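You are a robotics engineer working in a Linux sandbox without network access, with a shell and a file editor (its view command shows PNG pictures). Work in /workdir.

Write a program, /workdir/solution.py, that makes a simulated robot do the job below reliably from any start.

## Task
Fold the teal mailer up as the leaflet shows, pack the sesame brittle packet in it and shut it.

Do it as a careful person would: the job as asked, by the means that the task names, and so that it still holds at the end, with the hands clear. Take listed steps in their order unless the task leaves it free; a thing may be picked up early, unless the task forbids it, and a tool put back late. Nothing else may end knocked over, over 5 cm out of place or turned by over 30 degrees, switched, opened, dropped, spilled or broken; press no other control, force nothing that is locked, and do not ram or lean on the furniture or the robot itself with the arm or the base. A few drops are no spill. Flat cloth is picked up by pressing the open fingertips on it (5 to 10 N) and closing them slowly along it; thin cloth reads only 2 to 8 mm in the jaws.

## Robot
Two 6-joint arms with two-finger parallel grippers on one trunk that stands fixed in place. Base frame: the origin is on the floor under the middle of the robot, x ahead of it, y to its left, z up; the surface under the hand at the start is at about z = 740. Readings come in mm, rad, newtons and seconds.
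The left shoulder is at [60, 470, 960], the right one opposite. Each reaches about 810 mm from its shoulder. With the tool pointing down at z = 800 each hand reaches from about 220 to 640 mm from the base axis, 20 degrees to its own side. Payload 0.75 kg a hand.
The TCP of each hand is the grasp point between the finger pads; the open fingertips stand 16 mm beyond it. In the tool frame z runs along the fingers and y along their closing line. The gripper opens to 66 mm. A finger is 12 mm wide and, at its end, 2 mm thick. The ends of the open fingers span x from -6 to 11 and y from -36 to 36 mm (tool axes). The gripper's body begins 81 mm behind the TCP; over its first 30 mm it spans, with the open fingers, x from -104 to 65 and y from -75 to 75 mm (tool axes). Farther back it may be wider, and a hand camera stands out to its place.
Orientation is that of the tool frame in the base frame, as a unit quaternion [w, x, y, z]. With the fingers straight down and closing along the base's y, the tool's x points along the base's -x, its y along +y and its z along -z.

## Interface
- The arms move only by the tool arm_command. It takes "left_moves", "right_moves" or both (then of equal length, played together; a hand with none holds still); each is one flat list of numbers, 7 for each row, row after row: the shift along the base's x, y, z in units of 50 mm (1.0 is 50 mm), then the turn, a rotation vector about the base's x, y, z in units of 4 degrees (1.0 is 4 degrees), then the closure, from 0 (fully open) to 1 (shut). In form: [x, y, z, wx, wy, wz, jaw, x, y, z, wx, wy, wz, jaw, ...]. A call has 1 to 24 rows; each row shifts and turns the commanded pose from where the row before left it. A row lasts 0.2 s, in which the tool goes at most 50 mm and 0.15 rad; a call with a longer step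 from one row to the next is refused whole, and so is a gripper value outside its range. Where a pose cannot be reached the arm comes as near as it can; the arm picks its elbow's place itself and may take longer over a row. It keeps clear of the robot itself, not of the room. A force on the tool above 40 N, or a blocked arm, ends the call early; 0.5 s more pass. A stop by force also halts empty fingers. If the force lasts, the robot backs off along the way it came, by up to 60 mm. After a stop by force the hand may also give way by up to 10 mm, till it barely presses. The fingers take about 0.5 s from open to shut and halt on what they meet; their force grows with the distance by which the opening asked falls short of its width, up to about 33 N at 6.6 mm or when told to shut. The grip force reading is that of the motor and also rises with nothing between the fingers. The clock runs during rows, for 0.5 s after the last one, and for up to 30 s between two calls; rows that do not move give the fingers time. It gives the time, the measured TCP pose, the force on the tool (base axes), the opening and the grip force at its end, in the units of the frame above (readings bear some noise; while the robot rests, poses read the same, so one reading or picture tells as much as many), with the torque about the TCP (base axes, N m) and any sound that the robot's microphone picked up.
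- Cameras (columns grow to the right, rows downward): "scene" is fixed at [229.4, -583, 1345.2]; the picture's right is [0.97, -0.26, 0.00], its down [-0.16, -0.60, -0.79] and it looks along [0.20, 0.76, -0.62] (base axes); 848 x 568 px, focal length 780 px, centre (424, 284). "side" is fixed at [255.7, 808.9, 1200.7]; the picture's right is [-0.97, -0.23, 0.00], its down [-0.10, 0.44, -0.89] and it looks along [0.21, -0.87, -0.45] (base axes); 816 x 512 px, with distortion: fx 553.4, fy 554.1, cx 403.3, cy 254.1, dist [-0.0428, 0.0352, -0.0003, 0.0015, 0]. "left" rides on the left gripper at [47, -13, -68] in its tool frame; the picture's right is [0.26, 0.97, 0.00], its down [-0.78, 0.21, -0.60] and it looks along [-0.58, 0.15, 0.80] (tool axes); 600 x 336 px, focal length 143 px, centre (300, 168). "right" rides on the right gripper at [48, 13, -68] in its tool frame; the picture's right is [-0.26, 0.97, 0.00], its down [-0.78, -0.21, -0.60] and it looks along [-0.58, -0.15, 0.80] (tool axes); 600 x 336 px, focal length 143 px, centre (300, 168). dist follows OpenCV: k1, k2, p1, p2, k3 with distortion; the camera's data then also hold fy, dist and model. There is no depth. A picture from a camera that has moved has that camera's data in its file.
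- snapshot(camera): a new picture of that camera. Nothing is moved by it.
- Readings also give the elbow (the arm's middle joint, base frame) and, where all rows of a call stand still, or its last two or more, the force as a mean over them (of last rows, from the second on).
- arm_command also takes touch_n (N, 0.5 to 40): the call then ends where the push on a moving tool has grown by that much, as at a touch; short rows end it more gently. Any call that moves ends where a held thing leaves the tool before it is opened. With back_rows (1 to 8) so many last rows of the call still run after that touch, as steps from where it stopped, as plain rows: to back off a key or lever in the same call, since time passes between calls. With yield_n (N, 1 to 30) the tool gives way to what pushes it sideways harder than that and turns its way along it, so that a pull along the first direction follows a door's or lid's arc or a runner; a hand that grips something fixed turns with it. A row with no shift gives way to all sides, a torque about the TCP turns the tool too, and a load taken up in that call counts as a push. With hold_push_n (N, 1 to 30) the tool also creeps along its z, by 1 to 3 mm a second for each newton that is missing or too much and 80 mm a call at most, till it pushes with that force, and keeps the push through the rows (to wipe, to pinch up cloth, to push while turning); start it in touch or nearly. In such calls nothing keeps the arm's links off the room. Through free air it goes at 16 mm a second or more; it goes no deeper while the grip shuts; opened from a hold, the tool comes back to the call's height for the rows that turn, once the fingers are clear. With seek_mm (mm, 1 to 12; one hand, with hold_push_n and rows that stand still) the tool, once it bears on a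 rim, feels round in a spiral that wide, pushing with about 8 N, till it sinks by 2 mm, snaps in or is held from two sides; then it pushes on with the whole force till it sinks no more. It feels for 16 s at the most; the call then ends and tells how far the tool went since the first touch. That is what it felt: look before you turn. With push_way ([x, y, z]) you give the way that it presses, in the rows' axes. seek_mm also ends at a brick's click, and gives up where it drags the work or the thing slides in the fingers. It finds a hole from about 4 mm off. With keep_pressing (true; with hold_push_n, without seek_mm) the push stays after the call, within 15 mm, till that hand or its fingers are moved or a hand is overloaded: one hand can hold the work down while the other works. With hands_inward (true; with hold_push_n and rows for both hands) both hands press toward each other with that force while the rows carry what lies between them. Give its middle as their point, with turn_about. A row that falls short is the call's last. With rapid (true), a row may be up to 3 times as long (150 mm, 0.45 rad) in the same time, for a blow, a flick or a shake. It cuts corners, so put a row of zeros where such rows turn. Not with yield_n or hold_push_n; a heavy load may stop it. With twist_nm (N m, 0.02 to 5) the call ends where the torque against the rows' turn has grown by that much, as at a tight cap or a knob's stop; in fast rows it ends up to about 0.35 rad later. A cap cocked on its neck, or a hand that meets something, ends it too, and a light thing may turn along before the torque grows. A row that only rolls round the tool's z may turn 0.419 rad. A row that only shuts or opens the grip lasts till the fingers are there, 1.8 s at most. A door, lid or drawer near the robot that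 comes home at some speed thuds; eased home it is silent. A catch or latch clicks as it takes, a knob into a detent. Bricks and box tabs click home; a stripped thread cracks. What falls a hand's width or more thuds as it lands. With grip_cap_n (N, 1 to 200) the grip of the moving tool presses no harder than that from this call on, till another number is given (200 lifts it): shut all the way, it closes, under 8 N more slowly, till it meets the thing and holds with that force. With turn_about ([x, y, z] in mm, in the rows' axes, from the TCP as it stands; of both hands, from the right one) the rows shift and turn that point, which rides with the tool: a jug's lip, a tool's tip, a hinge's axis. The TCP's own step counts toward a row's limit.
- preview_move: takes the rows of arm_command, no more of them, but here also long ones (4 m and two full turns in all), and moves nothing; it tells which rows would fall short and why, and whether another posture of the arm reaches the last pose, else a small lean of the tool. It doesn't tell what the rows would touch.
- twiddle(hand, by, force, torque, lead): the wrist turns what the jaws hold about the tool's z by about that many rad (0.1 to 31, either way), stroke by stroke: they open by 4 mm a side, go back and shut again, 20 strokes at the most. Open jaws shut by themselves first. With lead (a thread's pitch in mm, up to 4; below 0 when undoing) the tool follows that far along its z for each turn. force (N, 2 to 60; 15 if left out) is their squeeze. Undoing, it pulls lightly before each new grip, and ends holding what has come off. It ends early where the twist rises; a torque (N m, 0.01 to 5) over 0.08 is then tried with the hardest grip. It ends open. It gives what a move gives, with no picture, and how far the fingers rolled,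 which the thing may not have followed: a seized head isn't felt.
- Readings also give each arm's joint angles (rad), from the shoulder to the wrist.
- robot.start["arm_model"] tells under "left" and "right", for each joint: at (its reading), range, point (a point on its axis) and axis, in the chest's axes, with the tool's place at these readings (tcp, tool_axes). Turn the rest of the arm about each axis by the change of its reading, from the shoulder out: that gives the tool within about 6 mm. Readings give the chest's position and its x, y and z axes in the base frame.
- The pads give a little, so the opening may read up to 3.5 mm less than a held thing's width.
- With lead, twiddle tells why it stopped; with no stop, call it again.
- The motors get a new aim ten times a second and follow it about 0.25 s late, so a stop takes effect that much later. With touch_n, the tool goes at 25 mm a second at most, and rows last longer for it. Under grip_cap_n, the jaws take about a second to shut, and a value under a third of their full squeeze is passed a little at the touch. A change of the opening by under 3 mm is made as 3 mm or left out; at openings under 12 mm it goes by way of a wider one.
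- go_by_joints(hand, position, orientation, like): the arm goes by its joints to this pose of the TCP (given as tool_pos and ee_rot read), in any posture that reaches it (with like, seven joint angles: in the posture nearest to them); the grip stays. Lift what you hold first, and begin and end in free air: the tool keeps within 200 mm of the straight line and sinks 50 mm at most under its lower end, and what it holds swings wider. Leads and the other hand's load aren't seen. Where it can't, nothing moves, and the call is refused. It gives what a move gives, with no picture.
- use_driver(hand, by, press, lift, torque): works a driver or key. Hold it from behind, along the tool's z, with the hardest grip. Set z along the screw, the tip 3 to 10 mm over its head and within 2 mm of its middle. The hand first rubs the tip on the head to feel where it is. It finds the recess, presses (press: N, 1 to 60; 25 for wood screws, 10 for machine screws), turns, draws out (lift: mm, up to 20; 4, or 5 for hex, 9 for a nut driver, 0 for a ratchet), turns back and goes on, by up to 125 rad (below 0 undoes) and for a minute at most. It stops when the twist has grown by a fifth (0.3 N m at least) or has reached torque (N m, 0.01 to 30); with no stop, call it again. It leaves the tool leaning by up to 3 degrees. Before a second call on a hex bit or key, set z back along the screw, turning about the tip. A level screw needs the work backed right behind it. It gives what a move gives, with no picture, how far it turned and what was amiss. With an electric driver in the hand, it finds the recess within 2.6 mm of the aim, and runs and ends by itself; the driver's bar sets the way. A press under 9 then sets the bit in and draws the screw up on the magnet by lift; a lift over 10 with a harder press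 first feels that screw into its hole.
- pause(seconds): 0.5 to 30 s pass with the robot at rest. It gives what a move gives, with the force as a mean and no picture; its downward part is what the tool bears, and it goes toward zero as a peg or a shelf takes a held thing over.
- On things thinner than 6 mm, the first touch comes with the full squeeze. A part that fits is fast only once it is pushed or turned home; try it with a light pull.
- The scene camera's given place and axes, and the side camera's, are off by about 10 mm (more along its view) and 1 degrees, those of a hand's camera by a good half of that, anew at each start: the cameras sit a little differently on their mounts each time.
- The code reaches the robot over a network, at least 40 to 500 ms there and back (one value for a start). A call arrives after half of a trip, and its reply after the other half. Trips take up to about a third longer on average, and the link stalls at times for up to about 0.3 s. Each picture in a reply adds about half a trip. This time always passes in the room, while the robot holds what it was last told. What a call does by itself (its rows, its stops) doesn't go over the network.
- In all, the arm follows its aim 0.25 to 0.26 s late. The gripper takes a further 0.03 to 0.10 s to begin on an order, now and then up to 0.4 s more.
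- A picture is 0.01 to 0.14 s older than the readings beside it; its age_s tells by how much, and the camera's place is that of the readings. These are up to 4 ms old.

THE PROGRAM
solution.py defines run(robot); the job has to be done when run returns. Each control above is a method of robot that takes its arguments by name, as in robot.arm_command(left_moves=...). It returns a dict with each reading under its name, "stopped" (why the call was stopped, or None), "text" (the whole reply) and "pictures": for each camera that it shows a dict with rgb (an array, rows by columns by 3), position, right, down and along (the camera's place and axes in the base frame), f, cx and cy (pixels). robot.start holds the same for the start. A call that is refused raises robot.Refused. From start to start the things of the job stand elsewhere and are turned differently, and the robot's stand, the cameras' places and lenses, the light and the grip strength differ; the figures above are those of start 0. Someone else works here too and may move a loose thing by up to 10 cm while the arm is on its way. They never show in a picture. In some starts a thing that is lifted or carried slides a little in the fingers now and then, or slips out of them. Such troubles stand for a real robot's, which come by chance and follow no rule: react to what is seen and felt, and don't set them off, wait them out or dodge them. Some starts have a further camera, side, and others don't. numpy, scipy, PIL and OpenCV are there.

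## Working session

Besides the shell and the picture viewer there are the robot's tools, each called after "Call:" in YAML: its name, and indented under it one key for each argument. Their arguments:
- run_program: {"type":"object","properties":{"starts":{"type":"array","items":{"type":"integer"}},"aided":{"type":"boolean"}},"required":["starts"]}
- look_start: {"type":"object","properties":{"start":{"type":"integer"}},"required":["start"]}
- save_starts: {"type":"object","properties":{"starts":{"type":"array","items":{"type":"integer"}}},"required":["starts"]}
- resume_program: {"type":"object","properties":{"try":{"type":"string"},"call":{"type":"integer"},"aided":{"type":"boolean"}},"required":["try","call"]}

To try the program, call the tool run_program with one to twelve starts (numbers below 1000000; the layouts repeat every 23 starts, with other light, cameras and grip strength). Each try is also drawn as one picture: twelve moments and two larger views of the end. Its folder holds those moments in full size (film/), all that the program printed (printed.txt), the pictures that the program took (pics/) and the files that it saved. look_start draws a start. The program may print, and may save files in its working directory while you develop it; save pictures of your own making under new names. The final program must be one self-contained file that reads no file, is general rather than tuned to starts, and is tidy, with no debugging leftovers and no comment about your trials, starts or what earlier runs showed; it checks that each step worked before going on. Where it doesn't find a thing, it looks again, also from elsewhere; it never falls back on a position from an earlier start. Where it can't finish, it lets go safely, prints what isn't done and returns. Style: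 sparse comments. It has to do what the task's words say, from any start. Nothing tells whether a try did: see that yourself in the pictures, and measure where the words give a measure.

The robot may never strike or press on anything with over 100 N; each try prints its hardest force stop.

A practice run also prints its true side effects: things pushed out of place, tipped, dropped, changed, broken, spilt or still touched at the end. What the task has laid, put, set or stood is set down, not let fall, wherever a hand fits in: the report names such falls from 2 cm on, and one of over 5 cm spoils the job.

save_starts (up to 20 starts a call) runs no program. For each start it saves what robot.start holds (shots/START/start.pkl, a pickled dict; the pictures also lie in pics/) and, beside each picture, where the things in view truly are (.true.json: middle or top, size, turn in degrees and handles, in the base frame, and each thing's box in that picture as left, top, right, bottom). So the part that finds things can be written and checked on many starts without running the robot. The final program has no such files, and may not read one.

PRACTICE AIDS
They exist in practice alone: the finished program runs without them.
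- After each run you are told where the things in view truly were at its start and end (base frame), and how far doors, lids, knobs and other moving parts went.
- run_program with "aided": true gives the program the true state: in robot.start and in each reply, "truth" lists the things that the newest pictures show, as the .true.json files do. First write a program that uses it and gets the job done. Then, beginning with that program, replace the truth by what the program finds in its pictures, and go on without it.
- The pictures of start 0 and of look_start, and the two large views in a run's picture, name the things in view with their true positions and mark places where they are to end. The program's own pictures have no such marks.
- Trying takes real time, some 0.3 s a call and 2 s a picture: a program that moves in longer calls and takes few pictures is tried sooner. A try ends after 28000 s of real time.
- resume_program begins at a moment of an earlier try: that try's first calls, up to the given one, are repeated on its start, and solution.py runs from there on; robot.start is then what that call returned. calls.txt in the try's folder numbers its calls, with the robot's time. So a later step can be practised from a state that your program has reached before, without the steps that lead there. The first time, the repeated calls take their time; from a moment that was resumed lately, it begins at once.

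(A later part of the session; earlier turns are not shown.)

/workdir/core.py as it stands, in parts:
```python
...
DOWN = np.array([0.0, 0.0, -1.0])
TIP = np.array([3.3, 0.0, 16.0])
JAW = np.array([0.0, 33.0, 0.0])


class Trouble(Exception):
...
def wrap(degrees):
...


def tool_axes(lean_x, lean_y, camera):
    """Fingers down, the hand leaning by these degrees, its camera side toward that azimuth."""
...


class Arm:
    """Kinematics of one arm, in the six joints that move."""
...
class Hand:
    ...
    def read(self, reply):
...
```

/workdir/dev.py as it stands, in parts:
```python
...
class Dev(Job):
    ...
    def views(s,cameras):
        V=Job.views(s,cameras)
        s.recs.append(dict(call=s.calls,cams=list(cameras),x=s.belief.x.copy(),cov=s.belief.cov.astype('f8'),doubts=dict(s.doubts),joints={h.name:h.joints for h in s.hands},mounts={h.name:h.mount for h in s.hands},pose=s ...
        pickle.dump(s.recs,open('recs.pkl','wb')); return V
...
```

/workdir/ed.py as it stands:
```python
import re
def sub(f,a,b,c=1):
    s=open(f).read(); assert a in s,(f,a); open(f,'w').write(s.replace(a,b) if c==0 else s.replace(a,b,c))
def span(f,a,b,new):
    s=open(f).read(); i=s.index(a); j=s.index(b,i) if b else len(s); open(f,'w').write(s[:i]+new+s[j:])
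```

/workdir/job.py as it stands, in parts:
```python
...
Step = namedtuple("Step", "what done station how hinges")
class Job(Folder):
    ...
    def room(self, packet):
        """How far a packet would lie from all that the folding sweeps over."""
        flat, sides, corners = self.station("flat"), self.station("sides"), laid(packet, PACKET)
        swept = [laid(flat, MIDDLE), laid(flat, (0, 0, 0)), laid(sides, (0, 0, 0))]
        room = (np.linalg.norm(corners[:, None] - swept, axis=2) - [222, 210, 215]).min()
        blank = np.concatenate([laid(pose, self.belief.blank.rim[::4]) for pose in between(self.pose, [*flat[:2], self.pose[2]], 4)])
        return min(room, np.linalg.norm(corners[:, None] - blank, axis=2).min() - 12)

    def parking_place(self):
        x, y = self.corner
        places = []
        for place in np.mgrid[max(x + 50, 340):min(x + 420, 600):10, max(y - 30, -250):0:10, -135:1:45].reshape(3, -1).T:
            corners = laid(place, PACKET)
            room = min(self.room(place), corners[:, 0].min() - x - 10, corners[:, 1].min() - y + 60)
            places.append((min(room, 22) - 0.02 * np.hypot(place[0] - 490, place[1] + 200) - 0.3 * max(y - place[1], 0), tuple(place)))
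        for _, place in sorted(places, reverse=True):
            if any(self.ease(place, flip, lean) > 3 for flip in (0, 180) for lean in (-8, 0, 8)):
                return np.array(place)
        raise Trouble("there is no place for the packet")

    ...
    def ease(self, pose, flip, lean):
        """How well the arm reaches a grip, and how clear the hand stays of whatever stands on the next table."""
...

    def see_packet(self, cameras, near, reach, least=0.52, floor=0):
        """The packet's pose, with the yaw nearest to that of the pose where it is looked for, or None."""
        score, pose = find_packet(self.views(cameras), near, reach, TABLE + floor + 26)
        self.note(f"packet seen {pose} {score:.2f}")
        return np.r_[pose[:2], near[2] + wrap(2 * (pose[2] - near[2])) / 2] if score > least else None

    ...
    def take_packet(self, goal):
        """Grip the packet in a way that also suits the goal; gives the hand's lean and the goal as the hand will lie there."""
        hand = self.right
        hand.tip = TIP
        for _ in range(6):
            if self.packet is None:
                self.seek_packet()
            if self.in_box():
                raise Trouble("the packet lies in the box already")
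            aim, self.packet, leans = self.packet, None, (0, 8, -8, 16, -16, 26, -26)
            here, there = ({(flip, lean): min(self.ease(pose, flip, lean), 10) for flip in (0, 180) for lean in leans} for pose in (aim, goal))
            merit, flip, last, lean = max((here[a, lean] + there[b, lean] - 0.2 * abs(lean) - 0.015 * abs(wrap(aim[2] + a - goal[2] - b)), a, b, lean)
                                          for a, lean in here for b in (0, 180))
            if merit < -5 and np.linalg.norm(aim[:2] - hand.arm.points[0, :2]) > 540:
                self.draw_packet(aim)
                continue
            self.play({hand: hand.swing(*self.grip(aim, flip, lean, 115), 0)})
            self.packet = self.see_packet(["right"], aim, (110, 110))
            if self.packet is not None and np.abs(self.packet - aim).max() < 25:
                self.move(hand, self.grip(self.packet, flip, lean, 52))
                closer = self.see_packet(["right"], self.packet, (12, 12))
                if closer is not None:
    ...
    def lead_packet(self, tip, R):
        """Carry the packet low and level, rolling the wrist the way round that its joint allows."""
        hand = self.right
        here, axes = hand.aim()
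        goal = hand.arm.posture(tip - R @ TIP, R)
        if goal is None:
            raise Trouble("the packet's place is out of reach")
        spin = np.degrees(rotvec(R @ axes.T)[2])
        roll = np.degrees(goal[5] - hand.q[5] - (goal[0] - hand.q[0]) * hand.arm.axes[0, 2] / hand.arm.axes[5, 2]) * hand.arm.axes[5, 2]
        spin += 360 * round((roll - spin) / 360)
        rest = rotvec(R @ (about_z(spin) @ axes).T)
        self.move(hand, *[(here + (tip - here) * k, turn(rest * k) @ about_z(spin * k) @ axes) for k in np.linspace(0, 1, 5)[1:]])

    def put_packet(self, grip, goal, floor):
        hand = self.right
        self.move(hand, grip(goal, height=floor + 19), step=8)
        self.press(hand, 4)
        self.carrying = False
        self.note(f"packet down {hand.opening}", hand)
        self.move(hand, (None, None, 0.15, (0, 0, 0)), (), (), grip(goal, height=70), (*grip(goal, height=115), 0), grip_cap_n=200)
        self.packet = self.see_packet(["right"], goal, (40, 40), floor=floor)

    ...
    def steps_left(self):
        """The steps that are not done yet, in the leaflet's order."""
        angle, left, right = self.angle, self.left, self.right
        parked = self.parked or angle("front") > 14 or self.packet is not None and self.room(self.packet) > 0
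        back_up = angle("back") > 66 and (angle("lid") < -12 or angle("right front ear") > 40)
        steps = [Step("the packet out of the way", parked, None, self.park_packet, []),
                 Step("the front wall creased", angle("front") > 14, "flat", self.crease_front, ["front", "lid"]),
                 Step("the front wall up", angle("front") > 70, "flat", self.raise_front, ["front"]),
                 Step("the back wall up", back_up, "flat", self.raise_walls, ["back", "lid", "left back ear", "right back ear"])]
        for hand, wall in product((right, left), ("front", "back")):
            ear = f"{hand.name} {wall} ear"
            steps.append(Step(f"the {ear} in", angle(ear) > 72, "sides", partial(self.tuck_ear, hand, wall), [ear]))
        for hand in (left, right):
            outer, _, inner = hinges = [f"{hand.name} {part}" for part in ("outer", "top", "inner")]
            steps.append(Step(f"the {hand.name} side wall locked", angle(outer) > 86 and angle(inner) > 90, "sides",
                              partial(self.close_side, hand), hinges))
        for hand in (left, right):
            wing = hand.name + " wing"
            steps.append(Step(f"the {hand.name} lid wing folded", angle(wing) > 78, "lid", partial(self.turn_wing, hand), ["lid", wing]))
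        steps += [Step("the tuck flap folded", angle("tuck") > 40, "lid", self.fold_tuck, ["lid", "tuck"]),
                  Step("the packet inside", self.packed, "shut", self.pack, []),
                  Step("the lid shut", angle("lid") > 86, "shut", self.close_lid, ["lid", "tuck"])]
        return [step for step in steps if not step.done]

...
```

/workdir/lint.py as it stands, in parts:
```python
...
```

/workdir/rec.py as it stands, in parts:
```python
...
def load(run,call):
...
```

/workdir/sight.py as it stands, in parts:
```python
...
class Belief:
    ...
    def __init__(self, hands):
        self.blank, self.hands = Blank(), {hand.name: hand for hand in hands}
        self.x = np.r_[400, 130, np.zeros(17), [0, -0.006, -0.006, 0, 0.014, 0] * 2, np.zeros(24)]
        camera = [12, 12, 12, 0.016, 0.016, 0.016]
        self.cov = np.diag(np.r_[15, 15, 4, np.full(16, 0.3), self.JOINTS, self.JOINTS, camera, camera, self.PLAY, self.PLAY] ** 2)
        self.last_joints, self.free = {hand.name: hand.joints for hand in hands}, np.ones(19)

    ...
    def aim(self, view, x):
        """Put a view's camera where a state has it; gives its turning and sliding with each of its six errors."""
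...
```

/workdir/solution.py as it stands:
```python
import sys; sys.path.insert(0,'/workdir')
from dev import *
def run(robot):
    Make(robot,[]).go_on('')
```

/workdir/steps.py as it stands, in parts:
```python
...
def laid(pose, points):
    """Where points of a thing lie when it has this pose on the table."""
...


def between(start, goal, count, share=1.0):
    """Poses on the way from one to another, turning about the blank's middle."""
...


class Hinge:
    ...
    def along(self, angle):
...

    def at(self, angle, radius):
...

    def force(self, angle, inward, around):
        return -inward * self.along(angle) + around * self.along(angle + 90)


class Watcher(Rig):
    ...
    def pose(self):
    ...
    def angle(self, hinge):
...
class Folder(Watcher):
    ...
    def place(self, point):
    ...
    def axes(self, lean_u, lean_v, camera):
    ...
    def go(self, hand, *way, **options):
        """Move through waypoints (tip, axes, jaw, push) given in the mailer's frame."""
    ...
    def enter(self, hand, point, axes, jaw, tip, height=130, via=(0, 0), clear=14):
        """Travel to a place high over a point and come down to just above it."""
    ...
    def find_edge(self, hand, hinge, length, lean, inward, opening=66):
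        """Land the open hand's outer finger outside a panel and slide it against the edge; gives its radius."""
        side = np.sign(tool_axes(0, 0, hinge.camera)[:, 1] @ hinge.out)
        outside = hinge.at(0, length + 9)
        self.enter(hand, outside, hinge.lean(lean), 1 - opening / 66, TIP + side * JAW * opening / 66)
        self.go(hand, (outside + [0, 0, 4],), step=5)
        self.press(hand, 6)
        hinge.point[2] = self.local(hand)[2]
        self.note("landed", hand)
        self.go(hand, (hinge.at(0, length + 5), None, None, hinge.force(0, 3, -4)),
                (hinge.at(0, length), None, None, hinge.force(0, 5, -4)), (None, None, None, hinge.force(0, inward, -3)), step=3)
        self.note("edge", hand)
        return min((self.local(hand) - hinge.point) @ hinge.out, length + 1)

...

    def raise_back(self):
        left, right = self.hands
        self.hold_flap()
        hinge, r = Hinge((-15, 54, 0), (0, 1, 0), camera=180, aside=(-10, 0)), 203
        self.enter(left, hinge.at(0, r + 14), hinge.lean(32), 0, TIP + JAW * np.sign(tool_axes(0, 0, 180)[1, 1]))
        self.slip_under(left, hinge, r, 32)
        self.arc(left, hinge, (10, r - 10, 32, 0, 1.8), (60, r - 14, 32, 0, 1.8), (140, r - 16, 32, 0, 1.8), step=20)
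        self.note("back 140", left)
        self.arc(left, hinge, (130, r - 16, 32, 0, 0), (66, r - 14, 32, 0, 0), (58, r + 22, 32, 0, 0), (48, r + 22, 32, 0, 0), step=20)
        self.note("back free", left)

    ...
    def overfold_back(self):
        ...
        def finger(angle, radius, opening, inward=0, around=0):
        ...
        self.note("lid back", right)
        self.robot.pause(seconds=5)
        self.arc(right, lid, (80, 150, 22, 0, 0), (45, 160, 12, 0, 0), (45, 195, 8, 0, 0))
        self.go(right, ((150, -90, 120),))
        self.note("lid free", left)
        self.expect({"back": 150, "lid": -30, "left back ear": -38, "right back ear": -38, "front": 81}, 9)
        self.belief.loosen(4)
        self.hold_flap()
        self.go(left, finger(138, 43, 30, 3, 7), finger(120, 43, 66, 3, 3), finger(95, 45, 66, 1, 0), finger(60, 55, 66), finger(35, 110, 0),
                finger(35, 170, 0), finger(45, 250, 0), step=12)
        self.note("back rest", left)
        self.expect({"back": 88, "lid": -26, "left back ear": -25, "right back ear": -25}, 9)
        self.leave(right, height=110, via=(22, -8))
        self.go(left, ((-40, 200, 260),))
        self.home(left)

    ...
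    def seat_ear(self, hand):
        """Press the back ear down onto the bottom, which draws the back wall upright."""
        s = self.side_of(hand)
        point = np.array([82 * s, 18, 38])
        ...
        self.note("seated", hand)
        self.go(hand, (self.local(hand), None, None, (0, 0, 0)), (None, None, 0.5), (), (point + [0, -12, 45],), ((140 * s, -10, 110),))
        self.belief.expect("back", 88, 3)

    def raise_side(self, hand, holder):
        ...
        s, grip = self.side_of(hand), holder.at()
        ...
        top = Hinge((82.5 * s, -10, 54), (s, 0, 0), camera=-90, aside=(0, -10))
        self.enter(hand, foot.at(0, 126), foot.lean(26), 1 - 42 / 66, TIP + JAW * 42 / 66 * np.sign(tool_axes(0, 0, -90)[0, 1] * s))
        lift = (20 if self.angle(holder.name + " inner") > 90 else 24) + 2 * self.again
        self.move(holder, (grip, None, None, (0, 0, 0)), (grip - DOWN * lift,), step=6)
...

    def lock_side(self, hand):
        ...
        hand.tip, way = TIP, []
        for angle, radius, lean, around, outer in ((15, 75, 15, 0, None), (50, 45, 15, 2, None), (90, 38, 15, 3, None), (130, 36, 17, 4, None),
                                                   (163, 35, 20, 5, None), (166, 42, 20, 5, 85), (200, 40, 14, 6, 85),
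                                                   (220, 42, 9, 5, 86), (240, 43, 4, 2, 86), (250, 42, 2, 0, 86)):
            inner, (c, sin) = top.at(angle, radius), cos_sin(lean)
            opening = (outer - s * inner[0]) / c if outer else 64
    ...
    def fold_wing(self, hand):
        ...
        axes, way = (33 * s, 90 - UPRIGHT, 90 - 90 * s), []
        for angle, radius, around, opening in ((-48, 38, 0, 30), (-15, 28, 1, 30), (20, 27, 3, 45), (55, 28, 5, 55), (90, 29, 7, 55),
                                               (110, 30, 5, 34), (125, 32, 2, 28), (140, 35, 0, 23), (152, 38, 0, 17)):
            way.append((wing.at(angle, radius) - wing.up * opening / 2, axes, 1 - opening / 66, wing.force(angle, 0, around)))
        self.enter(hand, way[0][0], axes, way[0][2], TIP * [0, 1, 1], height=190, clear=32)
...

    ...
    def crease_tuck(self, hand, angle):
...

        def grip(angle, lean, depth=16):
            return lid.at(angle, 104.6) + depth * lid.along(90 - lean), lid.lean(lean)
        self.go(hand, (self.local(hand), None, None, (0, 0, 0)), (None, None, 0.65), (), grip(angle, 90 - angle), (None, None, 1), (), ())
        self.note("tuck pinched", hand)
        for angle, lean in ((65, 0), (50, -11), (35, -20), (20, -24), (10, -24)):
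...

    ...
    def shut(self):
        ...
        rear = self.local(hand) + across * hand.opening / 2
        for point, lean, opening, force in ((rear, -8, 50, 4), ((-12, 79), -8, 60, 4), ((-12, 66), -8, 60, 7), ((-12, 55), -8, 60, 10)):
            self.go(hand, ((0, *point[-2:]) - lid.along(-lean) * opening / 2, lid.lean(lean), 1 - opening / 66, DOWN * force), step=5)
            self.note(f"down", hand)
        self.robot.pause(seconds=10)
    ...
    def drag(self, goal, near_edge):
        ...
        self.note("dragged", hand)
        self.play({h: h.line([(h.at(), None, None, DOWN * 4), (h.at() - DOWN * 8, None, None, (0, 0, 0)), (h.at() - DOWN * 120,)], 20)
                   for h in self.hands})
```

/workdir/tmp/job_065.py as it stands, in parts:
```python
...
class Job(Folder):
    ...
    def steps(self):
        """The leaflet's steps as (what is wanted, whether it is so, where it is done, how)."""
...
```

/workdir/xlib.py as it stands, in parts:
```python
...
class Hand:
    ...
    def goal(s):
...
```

```bash
cd /workdir && python3 - <<'E'
from ed import *
import re
sub('sight.py','''        self.cov = np.diag(np.r_[15, 15, 4, np.full(16, 0.3), self.JOINTS, self.JOINTS, camera, camera, self.PLAY, self.PLAY] ** 2)
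''','''        spread = np.r_[15, 15, 4, np.full(16, 0.3), self.JOINTS, self.JOINTS, camera, camera, self.PLAY, self.PLAY]
        self.cov = np.diag(spread ** 2)
''')
S='steps.py'
sub(S,'''(58, r + 22, 32, 0, 0), (48, r + 22, 32, 0, 0), step=20)''','''(58, r + 22, 32, 0, 0),
                 (48, r + 22, 32, 0, 0), step=20)''')
sub(S,'''finger(60, 55, 66), finger(35, 110, 0),
                finger(35, 170, 0)''','''finger(60, 55, 66),
                finger(35, 110, 0), finger(35, 170, 0)''')
sub(S,'''(), (point + [0, -12, 45],), ((140 * s, -10, 110),))''','''(), (point + [0, -12, 45],),
                ((140 * s, -10, 110),))''')
sub(S,'''        self.enter(hand, foot.at(0, 126), foot.lean(26), 1 - 42 / 66, TIP + JAW * 42 / 66 * np.sign(tool_axes(0, 0, -90)[0, 1] * s))
''','''        self.enter(hand, foot.at(0, 126), foot.lean(26), 1 - 42 / 66, foot.outer_tip(42))
''')
sub(S,'''        side = np.sign(tool_axes(0, 0, hinge.camera)[:, 1] @ hinge.out)
''','')
sub(S,'TIP + side * JAW * opening / 66)','hinge.outer_tip(opening))')
sub(S,'0, TIP + JAW * np.sign(tool_axes(0, 0, 180)[1, 1]))','0, hinge.outer_tip(66))')
sub(S,'''    def force(self, angle, inward, around):
''','''    def outer_tip(self, opening):
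        """In the tool frame, the tip of the finger that stands farther out from the hinge."""
        return TIP + JAW * opening / 66 * np.sign(tool_axes(0, 0, self.camera)[:, 1] @ self.out)

    def force(self, angle, inward, around):
''')
sub(S,'''    def raise_back(self):
        left, right = self.hands
''','''    def raise_back(self):
        """Swing the back wall over by the lid's edge, which creases it."""
        left = self.left
''')
sub(S,'''        for angle, radius, lean, around, outer in ((15, 75, 15, 0, None), (50, 45, 15, 2, None), (90, 38, 15, 3, None), (130, 36, 17, 4, None),
                                                   (163, 35, 20, 5, None), (166, 42, 20, 5, 85), (200, 40, 14, 6, 85),
                                                   (220, 42, 9, 5, 86), (240, 43, 4, 2, 86), (250, 42, 2, 0, 86)):
''','''        for angle, radius, lean, around, outer in (
                (15, 75, 15, 0, None), (50, 45, 15, 2, None), (90, 38, 15, 3, None), (130, 36, 17, 4, None), (163, 35, 20, 5, None),
                (166, 42, 20, 5, 85), (200, 40, 14, 6, 85), (220, 42, 9, 5, 86), (240, 43, 4, 2, 86), (250, 42, 2, 0, 86)):
''')
sub(S,'''(55, 28, 5, 55), (90, 29, 7, 55),
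                                               (110, 30, 5, 34), (125, 32, 2, 28), (140, 35, 0, 23), (152, 38, 0, 17)):''','''(55, 28, 5, 55),
                                               (90, 29, 7, 55), (110, 30, 5, 34), (125, 32, 2, 28), (140, 35, 0, 23),
                                               (152, 38, 0, 17)):''')
sub(S,'''(), grip(angle, 90 - angle), (None, None, 1), (), ())''','''(), grip(angle, 90 - angle),
                (None, None, 1), (), ())''')
sub(S,'''        for point, lean, opening, force in ((rear, -8, 50, 4), ((-12, 79), -8, 60, 4), ((-12, 66), -8, 60, 7), ((-12, 55), -8, 60, 10)):
            self.go(hand, ((0, *point[-2:]) - lid.along(-lean) * opening / 2, lid.lean(lean), 1 - opening / 66, DOWN * force), step=5)
''','''        for point, opening, force in ((rear[1:], 50, 4), ((-12, 79), 60, 4), ((-12, 66), 60, 7), ((-12, 55), 60, 10)):
            self.go(hand, ((0, *point) - lid.along(8) * opening / 2, lid.lean(-8), 1 - opening / 66, DOWN * force), step=5)
''')
sub(S,'''(h.at() - DOWN * 8, None, None, (0, 0, 0)), (h.at() - DOWN * 120,)], 20)
                   for h in self.hands})''','''(h.at() - DOWN * 8, None, None, (0, 0, 0)),
                              (h.at() - DOWN * 120,)], 20) for h in self.hands})''')
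J='job.py'
sub(J,'''        blank = np.concatenate([laid(pose, self.belief.blank.rim[::4]) for pose in between(self.pose, [*flat[:2], self.pose[2]], 4)])
''','''        dragged = between(self.pose, [*flat[:2], self.pose[2]], 4)
        blank = np.concatenate([laid(pose, self.belief.blank.rim[::4]) for pose in dragged])
''')
sub(J,'''            places.append((min(room, 22) - 0.02 * np.hypot(place[0] - 490, place[1] + 200) - 0.3 * max(y - place[1], 0), tuple(place)))
''','''            merit = min(room, 22) - 0.02 * np.hypot(place[0] - 490, place[1] + 200) - 0.3 * max(y - place[1], 0)
            places.append((merit, tuple(place)))
''')
sub(J,'''            aim, self.packet, leans = self.packet, None, (0, 8, -8, 16, -16, 26, -26)
            here, there = ({(flip, lean): min(self.ease(pose, flip, lean), 10) for flip in (0, 180) for lean in leans} for pose in (aim, goal))
            merit, flip, last, lean = max((here[a, lean] + there[b, lean] - 0.2 * abs(lean) - 0.015 * abs(wrap(aim[2] + a - goal[2] - b)), a, b, lean)
                                          for a, lean in here for b in (0, 180))
''','''            aim, self.packet = self.packet, None
            merit, flip, last, lean = self.best_grip(aim, goal)
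''')
sub(J,'''    def see_packet(self''','''    def best_grip(self, start, goal):
        """The merit, the hand's half turns at both places and its lean, for the grip that suits them best."""
        ways = list(product((0, 180), (0, 8, -8, 16, -16, 26, -26)))
        here, there = ({way: min(self.ease(pose, *way), 10) for way in ways} for pose in (start, goal))
        return max((here[a, lean] + there[b, lean] - 0.2 * abs(lean) - 0.015 * abs(wrap(start[2] + a - goal[2] - b)), a, b, lean)
                   for a, lean in ways for b in (0, 180))

    def see_packet(self''')
sub(J,'''        roll = np.degrees(goal[5] - hand.q[5] - (goal[0] - hand.q[0]) * hand.arm.axes[0, 2] / hand.arm.axes[5, 2]) * hand.arm.axes[5, 2]
''','''        roll = np.degrees((goal[5] - hand.q[5]) * hand.arm.axes[5, 2] - (goal[0] - hand.q[0]) * hand.arm.axes[0, 2])
''')
sub(J,'''(), (), grip(goal, height=70), (*grip(goal, height=115), 0), grip_cap_n=200)''','''(), (), grip(goal, height=70), (*grip(goal, height=115), 0),
                  grip_cap_n=200)''')
sub(J,'''            steps.append(Step(f"the {hand.name} lid wing folded", angle(wing) > 78, "lid", partial(self.turn_wing, hand), ["lid", wing]))''','''            steps.append(Step(f"the {wing} folded", angle(wing) > 78, "lid", partial(self.turn_wing, hand), ["lid", wing]))''')
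for f in (S,J):
    s=open(f).read()
    s=re.sub(r'(None|0\.\d+|/ 66|\bNone), \(0, 0, 0\)\)',r'\1, SLACK)',s); open(f,'w').write(s)
sub('core.py','JAW = np.array([0.0, 33.0, 0.0])\n','JAW = np.array([0.0, 33.0, 0.0])\nSLACK = (0, 0, 0)\n')
E
grep -n "(0, 0, 0)" steps.py job.py | cut -c1-140; python3 -c "
import pickle; from core import *
st=pickle.load(open('shots/5/start.pkl','rb')); print(Arm(st,'right').axes[[0,5]])"
```

```text
steps.py:144:        return about_z(-self.pose[2]) @ (hand.at() - self.place((0, 0, 0)))
steps.py:174:    def home(self, *hands, shift=(0, 0, 0)):
job.py:83:        swept = [laid(flat, MIDDLE), laid(flat, (0, 0, 0)), laid(sides, (0, 0, 0))]
job.py:225:        u, v, _ = ((laid(self.packet, PACKET) - self.place((0, 0, 0))) @ about_z(self.pose[2])).T
job.py:330:            self.move(hand, (hand.at(), None, max(min(hand.jaw, 0.87 - hand.opening / 66), 0), (0, 0, 0)), (), (), grip_cap_n=200
job.py:344:        for shift in ((0, 0, 0), (60, -90, 0), (40, 90, 20)):
[[ 0.          0.          1.        ]
 [-0.00749973 -0.01469947 -0.99986383]]
```

```bash
cd /workdir && python3 - <<'E'
from ed import *
sub('job.py','roll = np.degrees((goal[5] - hand.q[5]) * hand.arm.axes[5, 2] - (goal[0] - hand.q[0]) * hand.arm.axes[0, 2])','roll = np.degrees((goal - hand.q)[[0, 5]] @ hand.arm.axes[[0, 5], 2])')
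sub('job.py','0), (0, 0, 0)), (), (), grip_cap_n=200','0), SLACK), (), (), grip_cap_n=200')
E
./sol "" && ./dd 5 13 9 20 | cut -c1-100; python3 build.py && python3 lint.py solution.py && cp solution.py tmp/final_v1.py && python3 -c "import solution"
```

```text
5 (187, -110) dry ok 316
   fold_ear:351 Lq5=15 | fold_ear:355 Lq5=14 | lock_side:415 Lq5=17 | lock_side:417 Lq5=17 | raise_s
13 (187, -310) dry ok 307
   slip_under:218 Lbars=7 | slip_under:220 Lbars=7
9 (237, -160) dry ok 315
   
20 (337, -210) dry ok 316
   
1600 lines, longest 132
unused attr set()
```

Call:
run_program:
  starts: [2315,2321,4600,4601,7387,7388,23006,23008,92013,92019,460020,460009]

```text
start 2315: the program ran to its end; ended at 852 s after 531 calls; force stops 0; side effects: none; picture: runs/067_start2315/film.png
truly, at the start (base frame, mm): teal mailer middle [475.0, 142.0, 741.0], turned 4.0 degrees; sesame brittle packet middle [563.0, -50.0, 753.0], turned -132.0 degrees; teal mailer inside top [474.0, 146.0, 743.0], turned 4.0 degrees; teal mailer lid middle [463.0, 301.0, 741.0], turned to -0.0 degrees (shut 90.0, open 0.0); teal mailer tuck flap middle [457.0, 376.0, 741.0], turned to -0.0 degrees (shut 90.0, open 0.0); teal mailer right lid wing middle [556.0, 309.0, 741.0], turned to 0.0 degrees (shut 90.0, open 0.0); teal mailer left lid wing middle [369.0, 295.0, 741.0], turned to 0.0 degrees (shut 90.0, open 0.0); teal mailer back wall middle [469.0, 222.0, 741.0], turned to -0.0 degrees (shut 90.0, open 0.0); holder bar middle [485.0, 471.0, 750.0], turned -180.0 degrees; filter lever middle [386.0, -259.0, 749.0], turned -120.0 degrees; teal mailer left front ear middle [375.0, 55.0, 741.0], turned to -0.0 degrees (shut 90.0, open 0.0); teal mailer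 right back ear middle [574.0, 229.0, 741.0], turned to 0.0 degrees (shut 90.0, open 0.0); teal mailer left back ear middle [363.0, 213.0, 741.0], turned to 0.0 degrees (shut 90.0, open 0.0); carbon cartridge middle [495.0, -265.0, 776.0], turned 90.0 degrees; holder bar middle [485.0, 523.0, 750.0], turned -180.0 degrees; teal mailer front wall middle [481.0, 62.0, 741.0], turned to 0.0 degrees (shut 90.0, open 0.0)
truly, at the end (base frame, mm): teal mailer middle [367.0, -34.0, 741.0], turned -11.0 degrees; teal mailer inside top [368.0, -30.0, 743.0], turned -11.0 degrees; filter lever middle [386.0, -259.0, 749.0], turned -120.0 degrees; teal mailer front wall middle [356.0, -87.0, 768.0], turned to 89.4 degrees (shut 90.0, open 0.0); teal mailer tuck flap middle [357.0, -84.0, 767.0], turned to 88.0 degrees (shut 90.0, open 0.0); carbon cartridge middle [495.0, -265.0, 776.0], turned 90.0 degrees; teal mailer lid middle [367.0, -34.0, 792.0], turned to 91.5 degrees (shut 90.0, open 0.0); teal mailer right wall top middle [448.0, -51.0, 795.0], turned to 82.1 degrees (shut 90.0, open 0.0); rubber seal middle [425.0, -350.0, 746.0], turned 90.0 degrees; teal mailer left wall top middle [286.0, -18.0, 795.0], turned to 82.4 degrees (shut 90.0, open 0.0); teal mailer right lid wing middle [438.0, -48.0, 773.0], turned to 94.3 degrees (shut 90.0, open 0.0); teal mailer right inner wall middle [444.0, -50.0, 769.0], turned to 97.0 degrees (shut 90.0, open 0.0); teal mailer left lid wing middle [294.0, -19.0, 773.0], turned to 90.6 degrees (shut 90.0, open 0.0); teal mailer right outer wall middle [451.0, -51.0, 768.0], turned to 89.5 degrees (shut 90.0, open 0.0); teal mailer left inner wall middle [289.0, -19.0, 769.0], turned to 96.8 degrees (shut 90.0, open 0.0);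 teal mailer left outer wall middle [282.0, -17.0, 768.0], turned to 89.5 degrees (shut 90.0, open 0.0)
truly, parts that move: teal mailer lid turns from 90 (shut) to 0 (open) degrees: -0 at the start, -72.2 to 91.5 on the way, 91.5 at the end; teal mailer tuck flap turns from 90 (shut) to 0 (open) degrees: -0 at the start, -4.4 to 119.8 on the way, 88 at the end; teal mailer right lid wing turns from 90 (shut) to 0 (open) degrees: 0 at the start, 0 to 158.8 on the way, 94.3 at the end; teal mailer left lid wing turns from 90 (shut) to 0 (open) degrees: 0 at the start, 0 to 157 on the way, 90.6 at the end; teal mailer back wall turns from 90 (shut) to 0 (open) degrees: -0 at the start, -0.5 to 160.8 on the way, 91 at the end; teal mailer left front ear turns from 90 (shut) to 0 (open) degrees: -0 at the start, -13.8 to 158.4 on the way, 89.5 at the end; teal mailer right back ear turns from 90 (shut) to 0 (open) degrees: 0 at the start, -73.5 to 150.1 on the way, 89.5 at the end; teal mailer left back ear turns from 90 (shut) to 0 (open) degrees: 0 at the start, -73.5 to 149.5 on the way, 89.5 at the end

start 2321: the program ran to its end; ended at 805 s after 509 calls; force stops 0; side effects: none; picture: runs/067_start2321/film.png
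truly, at the start (base frame, mm): teal mailer middle [315.0, 189.0, 741.0], turned -83.0 degrees; sesame brittle packet middle [346.0, -97.0, 753.0], turned 68.0 degrees; teal mailer inside top [319.0, 190.0, 743.0], turned -83.0 degrees; teal mailer right inner wall middle [335.0, 19.0, 741.0], turned to 0.0 degrees (shut 90.0, open 0.0); teal mailer right wall top middle [332.0, 48.0, 741.0], turned to 0.0 degrees (shut 90.0, open 0.0); teal mailer right outer wall middle [328.0, 78.0, 741.0], turned to -0.0 degrees (shut 90.0, open 0.0); teal mailer right back ear middle [406.0, 93.0, 741.0], turned to 0.0 degrees (shut 90.0, open 0.0); teal mailer right front ear middle [249.0, 75.0, 741.0], turned to -0.0 degrees (shut 90.0, open 0.0); teal mailer right lid wing middle [486.0, 115.0, 741.0], turned to 0.0 degrees (shut 90.0, open 0.0); teal mailer back wall middle [395.0, 199.0, 741.0], turned to -0.0 degrees (shut 90.0, open 0.0); teal mailer front wall middle [236.0, 180.0, 741.0], turned to 0.0 degrees (shut 90.0, open 0.0); carbon cartridge middle [395.0, -265.0, 776.0], turned 90.0 degrees; teal mailer left outer wall middle [302.0, 301.0, 741.0], turned to -0.0 degrees (shut 90.0, open 0.0); teal mailer left wall top middle [299.0, 331.0, 741.0], turned to 0.0 degrees (shut 90.0, open 0.0); teal mailer left back ear middle [382.0, 304.0, 741.0], turned to 0.0 degrees (shut 90.0, open 0.0); teal mailer lid middle [474.0, 208.0, 741.0], turned to -0.0 degrees (shut 90.0, open 0.0)
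truly, at the end (base frame, mm): teal mailer middle [371.0, -33.0, 741.0], turned -16.0 degrees; teal mailer inside top [372.0, -29.0, 743.0], turned -16.0 degrees; carbon cartridge middle [395.0, -265.0, 776.0], turned 90.0 degrees; filter lever middle [286.0, -260.0, 749.0], turned -120.0 degrees; teal mailer front wall middle [356.0, -85.0, 768.0], turned to 89.4 degrees (shut 90.0, open 0.0); teal mailer tuck flap middle [356.0, -82.0, 767.0], turned to 88.0 degrees (shut 90.0, open 0.0); rubber seal middle [325.0, -350.0, 746.0], turned 90.0 degrees; pleated sleeve middle [505.0, -300.0, 782.0], turned 90.0 degrees; teal mailer lid middle [371.0, -32.0, 792.0], turned to 91.5 degrees (shut 90.0, open 0.0); teal mailer right wall top middle [450.0, -56.0, 795.0], turned to 83.0 degrees (shut 90.0, open 0.0); teal mailer left wall top middle [291.0, -10.0, 795.0], turned to 82.1 degrees (shut 90.0, open 0.0); teal mailer right lid wing middle [442.0, -53.0, 773.0], turned to 90.9 degrees (shut 90.0, open 0.0); teal mailer right inner wall middle [446.0, -55.0, 769.0], turned to 96.1 degrees (shut 90.0, open 0.0); teal mailer right outer wall middle [453.0, -57.0, 768.0], turned to 89.5 degrees (shut 90.0, open 0.0); teal mailer left lid wing middle [299.0, -12.0, 773.0], turned to 89.6 degrees (shut 90.0, open 0.0); teal mailer left inner wall middle [295.0, -11.0, 769.0], turned to 97.0 degrees (shut 90.0, open 0.0)
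truly, parts that move: teal mailer right inner wall turns from 90 (shut) to 0 (open) degrees: 0 at the start, 0 to 109.4 on the way, 96.1 at the end; teal mailer right wall top turns from 90 (shut) to 0 (open) degrees: 0 at the start, -0.2 to 99.3 on the way, 83 at the end; teal mailer right outer wall turns from 90 (shut) to 0 (open) degrees: -0 at the start, -2.1 to 90.5 on the way, 89.5 at the end; teal mailer right back ear turns from 90 (shut) to 0 (open) degrees: 0 at the start, -69.3 to 146.8 on the way, 89.5 at the end; teal mailer right front ear turns from 90 (shut) to 0 (open) degrees: -0 at the start, -9 to 160.3 on the way, 89.5 at the end; teal mailer right lid wing turns from 90 (shut) to 0 (open) degrees: 0 at the start, 0 to 157.3 on the way, 90.9 at the end; teal mailer back wall turns from 90 (shut) to 0 (open) degrees: -0 at the start, -0.4 to 159.5 on the way, 91 at the end; teal mailer front wall turns from 90 (shut) to 0 (open) degrees: 0 at the start, 0 to 139 on the way, 89.4 at the end

start 4600: the program ran to its end; ended at 921 s after 491 calls; force stops 0; side effects: none; picture: runs/067_start4600/film.png
truly, at the start (base frame, mm): teal mailer middle [397.0, 117.0, 741.0], turned -4.0 degrees; sesame brittle packet middle [501.0, -177.0, 753.0], turned 75.0 degrees; teal mailer inside top [397.0, 121.0, 743.0], turned -4.0 degrees; teal mailer lid middle [409.0, 276.0, 741.0], turned to -0.0 degrees (shut 90.0, open 0.0); teal mailer back wall middle [403.0, 198.0, 741.0], turned to -0.0 degrees (shut 90.0, open 0.0); teal mailer tuck flap middle [415.0, 351.0, 741.0], turned to -0.0 degrees (shut 90.0, open 0.0); teal mailer left lid wing middle [316.0, 284.0, 741.0], turned to 0.0 degrees (shut 90.0, open 0.0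); teal mailer right lid wing middle [502.0, 270.0, 741.0], turned to 0.0 degrees (shut 90.0, open 0.0); teal mailer left back ear middle [297.0, 204.0, 741.0], turned to 0.0 degrees (shut 90.0, open 0.0); holder bar middle [435.0, 421.0, 750.0], turned -180.0 degrees; teal mailer right back ear middle [509.0, 188.0, 741.0], turned to 0.0 degrees (shut 90.0, open 0.0); teal mailer left outer wall middle [285.0, 126.0, 741.0], turned to -0.0 degrees (shut 90.0, open 0.0); holder bar middle [435.0, 473.0, 750.0], turned -180.0 degrees; teal mailer right outer wall middle [509.0, 109.0, 741.0], turned to -0.0 degrees (shut 90.0, open 0.0); teal mailer left wall top middle [255.0, 128.0, 741.0], turned to -0.0 degrees (shut 90.0, open 0.0); teal mailer right wall top middle [539.0, 107.0, 741.0], turned to 0.0 degrees (shut 90.0, open 0.0)
truly, at the end (base frame, mm): teal mailer middle [367.0, -37.0, 741.0], turned -15.0 degrees; teal mailer inside top [368.0, -33.0, 743.0], turned -15.0 degrees; filter lever middle [336.0, -310.0, 749.0], turned -120.0 degrees; carbon cartridge middle [445.0, -315.0, 776.0], turned 90.0 degrees; teal mailer front wall middle [353.0, -90.0, 768.0], turned to 89.4 degrees (shut 90.0, open 0.0); teal mailer tuck flap middle [354.0, -87.0, 767.0], turned to 88.0 degrees (shut 90.0, open 0.0); teal mailer lid middle [367.0, -37.0, 792.0], turned to 91.5 degrees (shut 90.0, open 0.0); teal mailer right wall top middle [447.0, -59.0, 795.0], turned to 82.2 degrees (shut 90.0, open 0.0); teal mailer left wall top middle [287.0, -15.0, 795.0], turned to 79.6 degrees (shut 90.0, open 0.0); rubber seal middle [375.0, -400.0, 746.0], turned 90.0 degrees; teal mailer right inner wall middle [443.0, -58.0, 769.0], turned to 97.0 degrees (shut 90.0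, open 0.0); holder bar middle [435.0, 421.0, 750.0], turned -180.0 degrees; teal mailer right outer wall middle [450.0, -60.0, 768.0], turned to 89.5 degrees (shut 90.0, open 0.0); teal mailer left lid wing middle [296.0, -17.0, 773.0], turned to 91.3 degrees (shut 90.0, open 0.0); teal mailer left inner wall middle [291.0, -16.0, 770.0], turned to 99.5 degrees (shut 90.0, open 0.0); teal mailer left outer wall middle [284.0, -15.0, 768.0], turned to 89.6 degrees (shut 90.0, open 0.0)
truly, parts that move: teal mailer lid turns from 90 (shut) to 0 (open) degrees: -0 at the start, -74.1 to 91.5 on the way, 91.5 at the end; teal mailer back wall turns from 90 (shut) to 0 (open) degrees: -0 at the start, -0.3 to 148.6 on the way, 91 at the end; teal mailer tuck flap turns from 90 (shut) to 0 (open) degrees: -0 at the start, -3.9 to 115.9 on the way, 88 at the end; teal mailer left lid wing turns from 90 (shut) to 0 (open) degrees: 0 at the start, 0 to 157.4 on the way, 91.3 at the end; teal mailer right lid wing turns from 90 (shut) to 0 (open) degrees: 0 at the start, 0 to 157 on the way, 90 at the end; teal mailer left back ear turns from 90 (shut) to 0 (open) degrees: 0 at the start, -30.1 to 153.1 on the way, 89.5 at the end; teal mailer right back ear turns from 90 (shut) to 0 (open) degrees: 0 at the start, -30.1 to 151.3 on the way, 89.5 at the end; teal mailer left outer wall turns from 90 (shut) to 0 (open) degrees: -0 at the start, -0.4 to 90.5 on the way, 89.6 at the end

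start 4601: the program ran to its end; ended at 997 s after 497 calls; force stops 0; side effects: none; picture: runs/067_start4601/film.png
truly, at the start (base frame, mm): teal mailer middle [298.0, 219.0, 741.0], turned -79.0 degrees; sesame brittle packet middle [437.0, -50.0, 753.0], turned 79.0 degrees; teal mailer inside top [302.0, 220.0, 743.0], turned -79.0 degrees; cartridge stopper middle [325.0, -635.0, 771.0], turned 90.0 degrees; water filter base middle [454.0, -490.0, 769.0], turned -90.0 degrees; spout stand middle [325.0, -675.0, 753.0], turned -90.0 degrees; teal mailer left wall top middle [271.0, 359.0, 741.0], turned to 0.0 degrees (shut 90.0, open 0.0); teal mailer left inner wall middle [265.0, 387.0, 741.0], turned to 0.0 degrees (shut 90.0, open 0.0); teal mailer left back ear middle [355.0, 338.0, 741.0], turned to 0.0 degrees (shut 90.0, open 0.0); teal mailer left outer wall middle [276.0, 329.0, 741.0], turned to -0.0 degrees (shut 90.0, open 0.0); holder bar middle [385.0, 471.0, 750.0], turned -180.0 degrees; teal mailer left lid wing middle [438.0, 342.0, 741.0], turned to 0.0 degrees (shut 90.0, open 0.0); teal mailer left front ear middle [200.0, 308.0, 741.0], turned to -0.0 degrees (shut 90.0, open 0.0); rubber seal middle [325.0, -350.0, 746.0], turned 90.0 degrees; holder bar middle [385.0, 523.0, 750.0], turned -180.0 degrees; teal mailer back wall middle [377.0, 234.0, 741.0], turned to -0.0 degrees (shut 90.0, open 0.0)
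truly, at the end (base frame, mm): teal mailer inside top [371.0, -41.0, 743.0], turned -15.0 degrees; carbon cartridge middle [395.0, -265.0, 776.0], turned 90.0 degrees; filter lever middle [286.0, -260.0, 749.0], turned -120.0 degrees; teal mailer front wall middle [355.0, -97.0, 768.0], turned to 89.4 degrees (shut 90.0, open 0.0); teal mailer tuck flap middle [356.0, -94.0, 767.0], turned to 88.0 degrees (shut 90.0, open 0.0); rubber seal middle [325.0, -350.0, 746.0], turned 90.0 degrees; teal mailer lid middle [370.0, -44.0, 792.0], turned to 91.5 degrees (shut 90.0, open 0.0); pleated sleeve middle [505.0, -300.0, 782.0], turned 90.0 degrees; teal mailer right wall top middle [449.0, -66.0, 795.0], turned to 81.9 degrees (shut 90.0, open 0.0); teal mailer right front ear middle [441.0, -96.0, 767.0], turned to 89.5 degrees (shut 90.0, open 0.0); teal mailer left wall top middle [290.0, -23.0, 795.0], turned to 82.4 degrees (shut 90.0, open 0.0); teal mailer right inner wall middle [446.0, -65.0, 769.0], turned to 97.3 degrees (shut 90.0, open 0.0); teal mailer right outer wall middle [453.0, -67.0, 768.0], turned to 89.5 degrees (shut 90.0, open 0.0); teal mailer left lid wing middle [298.0, -25.0, 773.0], turned to 92.5 degrees (shut 90.0, open 0.0); teal mailer left inner wall middle [293.0, -24.0, 769.0], turned to 96.7 degrees (shut 90.0, open 0.0); teal mailer left outer wall middle [286.0, -22.0, 768.0], turned to 89.5 degrees (shut 90.0, open 0.0)
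truly, parts that move: teal mailer left wall top turns from 90 (shut) to 0 (open) degrees: 0 at the start, -0.1 to 99.4 on the way, 82.4 at the end; teal mailer left inner wall turns from 90 (shut) to 0 (open) degrees: 0 at the start, -0.1 to 106.7 on the way, 96.7 at the end; teal mailer left back ear turns from 90 (shut) to 0 (open) degrees: 0 at the start, -70.1 to 153.5 on the way, 89.5 at the end; teal mailer left outer wall turns from 90 (shut) to 0 (open) degrees: -0 at the start, -0 to 90.5 on the way, 89.5 at the end; teal mailer left lid wing turns from 90 (shut) to 0 (open) degrees: 0 at the start, 0 to 158.8 on the way, 92.5 at the end; teal mailer left front ear turns from 90 (shut) to 0 (open) degrees: -0 at the start, -1.1 to 155 on the way, 89.5 at the end; teal mailer back wall turns from 90 (shut) to 0 (open) degrees: -0 at the start, -0.5 to 159.8 on the way, 91 at the end; teal mailer lid turns from 90 (shut) to 0 (open) degrees: -0 at the start, -72.2 to 91.5 on the way, 91.5 at the end

start 7387: the program ran to its end; ended at 860 s after 508 calls; force stops 0; side effects: none; picture: runs/067_start7387/film.png
truly, at the start (base frame, mm): teal mailer middle [374.0, 102.0, 741.0], turned -125.0 degrees; sesame brittle packet middle [357.0, -127.0, 753.0], turned 17.0 degrees; teal mailer inside top [378.0, 100.0, 743.0], turned -125.0 degrees; teal mailer right back ear middle [379.0, -30.0, 741.0], turned to 0.0 degrees (shut 90.0, open 0.0); teal mailer right inner wall middle [277.0, -39.0, 741.0], turned to 0.0 degrees (shut 90.0, open 0.0); teal mailer right wall top middle [293.0, -15.0, 741.0], turned to 0.0 degrees (shut 90.0, open 0.0); teal mailer right lid wing middle [453.0, -66.0, 741.0], turned to 0.0 degrees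 (shut 90.0, open 0.0); teal mailer right outer wall middle [310.0, 9.0, 741.0], turned to -0.0 degrees (shut 90.0, open 0.0); filter lever middle [336.0, -310.0, 749.0], turned -120.0 degrees; carbon cartridge middle [445.0, -315.0, 776.0], turned 90.0 degrees; teal mailer right front ear middle [249.0, 60.0, 741.0], turned to -0.0 degrees (shut 90.0, open 0.0); teal mailer back wall middle [441.0, 56.0, 741.0], turned to -0.0 degrees (shut 90.0, open 0.0); teal mailer lid middle [506.0, 12.0, 741.0], turned to -0.0 degrees (shut 90.0, open 0.0); teal mailer front wall middle [308.0, 148.0, 741.0], turned to 0.0 degrees (shut 90.0, open 0.0); teal mailer left front ear middle [369.0, 234.0, 741.0], turned to -0.0 degrees (shut 90.0, open 0.0); teal mailer tuck flap middle [567.0, -31.0, 741.0], turned to -0.0 degrees (shut 90.0, open 0.0)
truly, at the end (base frame, mm): teal mailer middle [374.0, -26.0, 741.0], turned -18.0 degrees; teal mailer inside top [375.0, -22.0, 743.0], turned -18.0 degrees; filter lever middle [336.0, -310.0, 749.0], turned -120.0 degrees; carbon cartridge middle [445.0, -315.0, 776.0], turned 90.0 degrees; teal mailer front wall middle [357.0, -78.0, 768.0], turned to 89.4 degrees (shut 90.0, open 0.0); teal mailer tuck flap middle [358.0, -75.0, 767.0], turned to 88.0 degrees (shut 90.0, open 0.0); teal mailer lid middle [374.0, -26.0, 792.0], turned to 91.5 degrees (shut 90.0, open 0.0); teal mailer right wall top middle [453.0, -52.0, 795.0], turned to 82.0 degrees (shut 90.0, open 0.0); teal mailer left wall top middle [295.0, -1.0, 795.0], turned to 81.9 degrees (shut 90.0, open 0.0); rubber seal middle [375.0, -400.0, 746.0], turned 90.0 degrees; holder bar middle [435.0, 421.0, 750.0], turned -180.0 degrees; teal mailer right inner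 wall middle [449.0, -50.0, 769.0], turned to 97.1 degrees (shut 90.0, open 0.0); teal mailer right outer wall middle [456.0, -53.0, 768.0], turned to 89.5 degrees (shut 90.0, open 0.0); teal mailer left lid wing middle [303.0, -3.0, 773.0], turned to 90.6 degrees (shut 90.0, open 0.0); teal mailer left inner wall middle [299.0, -2.0, 769.0], turned to 97.3 degrees (shut 90.0, open 0.0); teal mailer left outer wall middle [292.0, 0.0, 768.0], turned to 89.5 degrees (shut 90.0, open 0.0)
truly, parts that move: teal mailer right back ear turns from 90 (shut) to 0 (open) degrees: 0 at the start, -71.6 to 149.6 on the way, 89.5 at the end; teal mailer right inner wall turns from 90 (shut) to 0 (open) degrees: 0 at the start, 0 to 109.2 on the way, 97.1 at the end; teal mailer right wall top turns from 90 (shut) to 0 (open) degrees: 0 at the start, -0.2 to 99.4 on the way, 82 at the end; teal mailer right lid wing turns from 90 (shut) to 0 (open) degrees: 0 at the start, 0 to 158.6 on the way, 91.3 at the end; teal mailer right outer wall turns from 90 (shut) to 0 (open) degrees: -0 at the start, -0.2 to 90.5 on the way, 89.5 at the end; teal mailer right front ear turns from 90 (shut) to 0 (open) degrees: -0 at the start, -10.2 to 157.3 on the way, 89.5 at the end; teal mailer back wall turns from 90 (shut) to 0 (open) degrees: -0 at the start, -0.7 to 160.3 on the way, 91 at the end; teal mailer lid turns from 90 (shut) to 0 (open) degrees: -0 at the start, -73.8 to 91.5 on the way, 91.5 at the end

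start 7388: the program ran to its end; ended at 1015 s after 511 calls; force stops 0; side effects: none; picture: runs/067_start7388/film.png
truly, at the start (base frame, mm): teal mailer middle [327.0, 259.0, 741.0], turned -131.0 degrees; sesame brittle packet middle [347.0, -37.0, 753.0], turned 8.0 degrees; teal mailer inside top [330.0, 257.0, 743.0], turned -131.0 degrees; holder bar middle [385.0, 521.0, 750.0], turned -180.0 degrees; teal mailer left front ear middle [335.0, 391.0, 741.0], turned to -0.0 degrees (shut 90.0, open 0.0); teal mailer left inner wall middle [438.0, 390.0, 741.0], turned to 0.0 degrees (shut 90.0, open 0.0); teal mailer left wall top middle [419.0, 367.0, 741.0], turned to 0.0 degrees (shut 90.0, open 0.0); teal mailer left outer wall middle [400.0, 345.0, 741.0], turned to -0.0 degrees (shut 90.0, open 0.0); holder bar middle [385.0, 573.0, 750.0], turned -180.0 degrees; teal mailer right back ear middle [318.0, 127.0, 741.0], turned to 0.0 degrees (shut 90.0, open 0.0); teal mailer right lid wing middle [388.0, 84.0, 741.0], turned to 0.0 degrees (shut 90.0, open 0.0); teal mailer right inner wall middle [215.0, 129.0, 741.0], turned to 0.0 degrees (shut 90.0, open 0.0); teal mailer left back ear middle [456.0, 288.0, 741.0], turned to 0.0 degrees (shut 90.0, open 0.0); teal mailer right wall top middle [234.0, 151.0, 741.0], turned to 0.0 degrees (shut 90.0, open 0.0); teal mailer front wall middle [266.0, 311.0, 741.0], turned to 0.0 degrees (shut 90.0, open 0.0); teal mailer right outer wall middle [254.0, 174.0, 741.0], turned to -0.0 degrees (shut 90.0, open 0.0)
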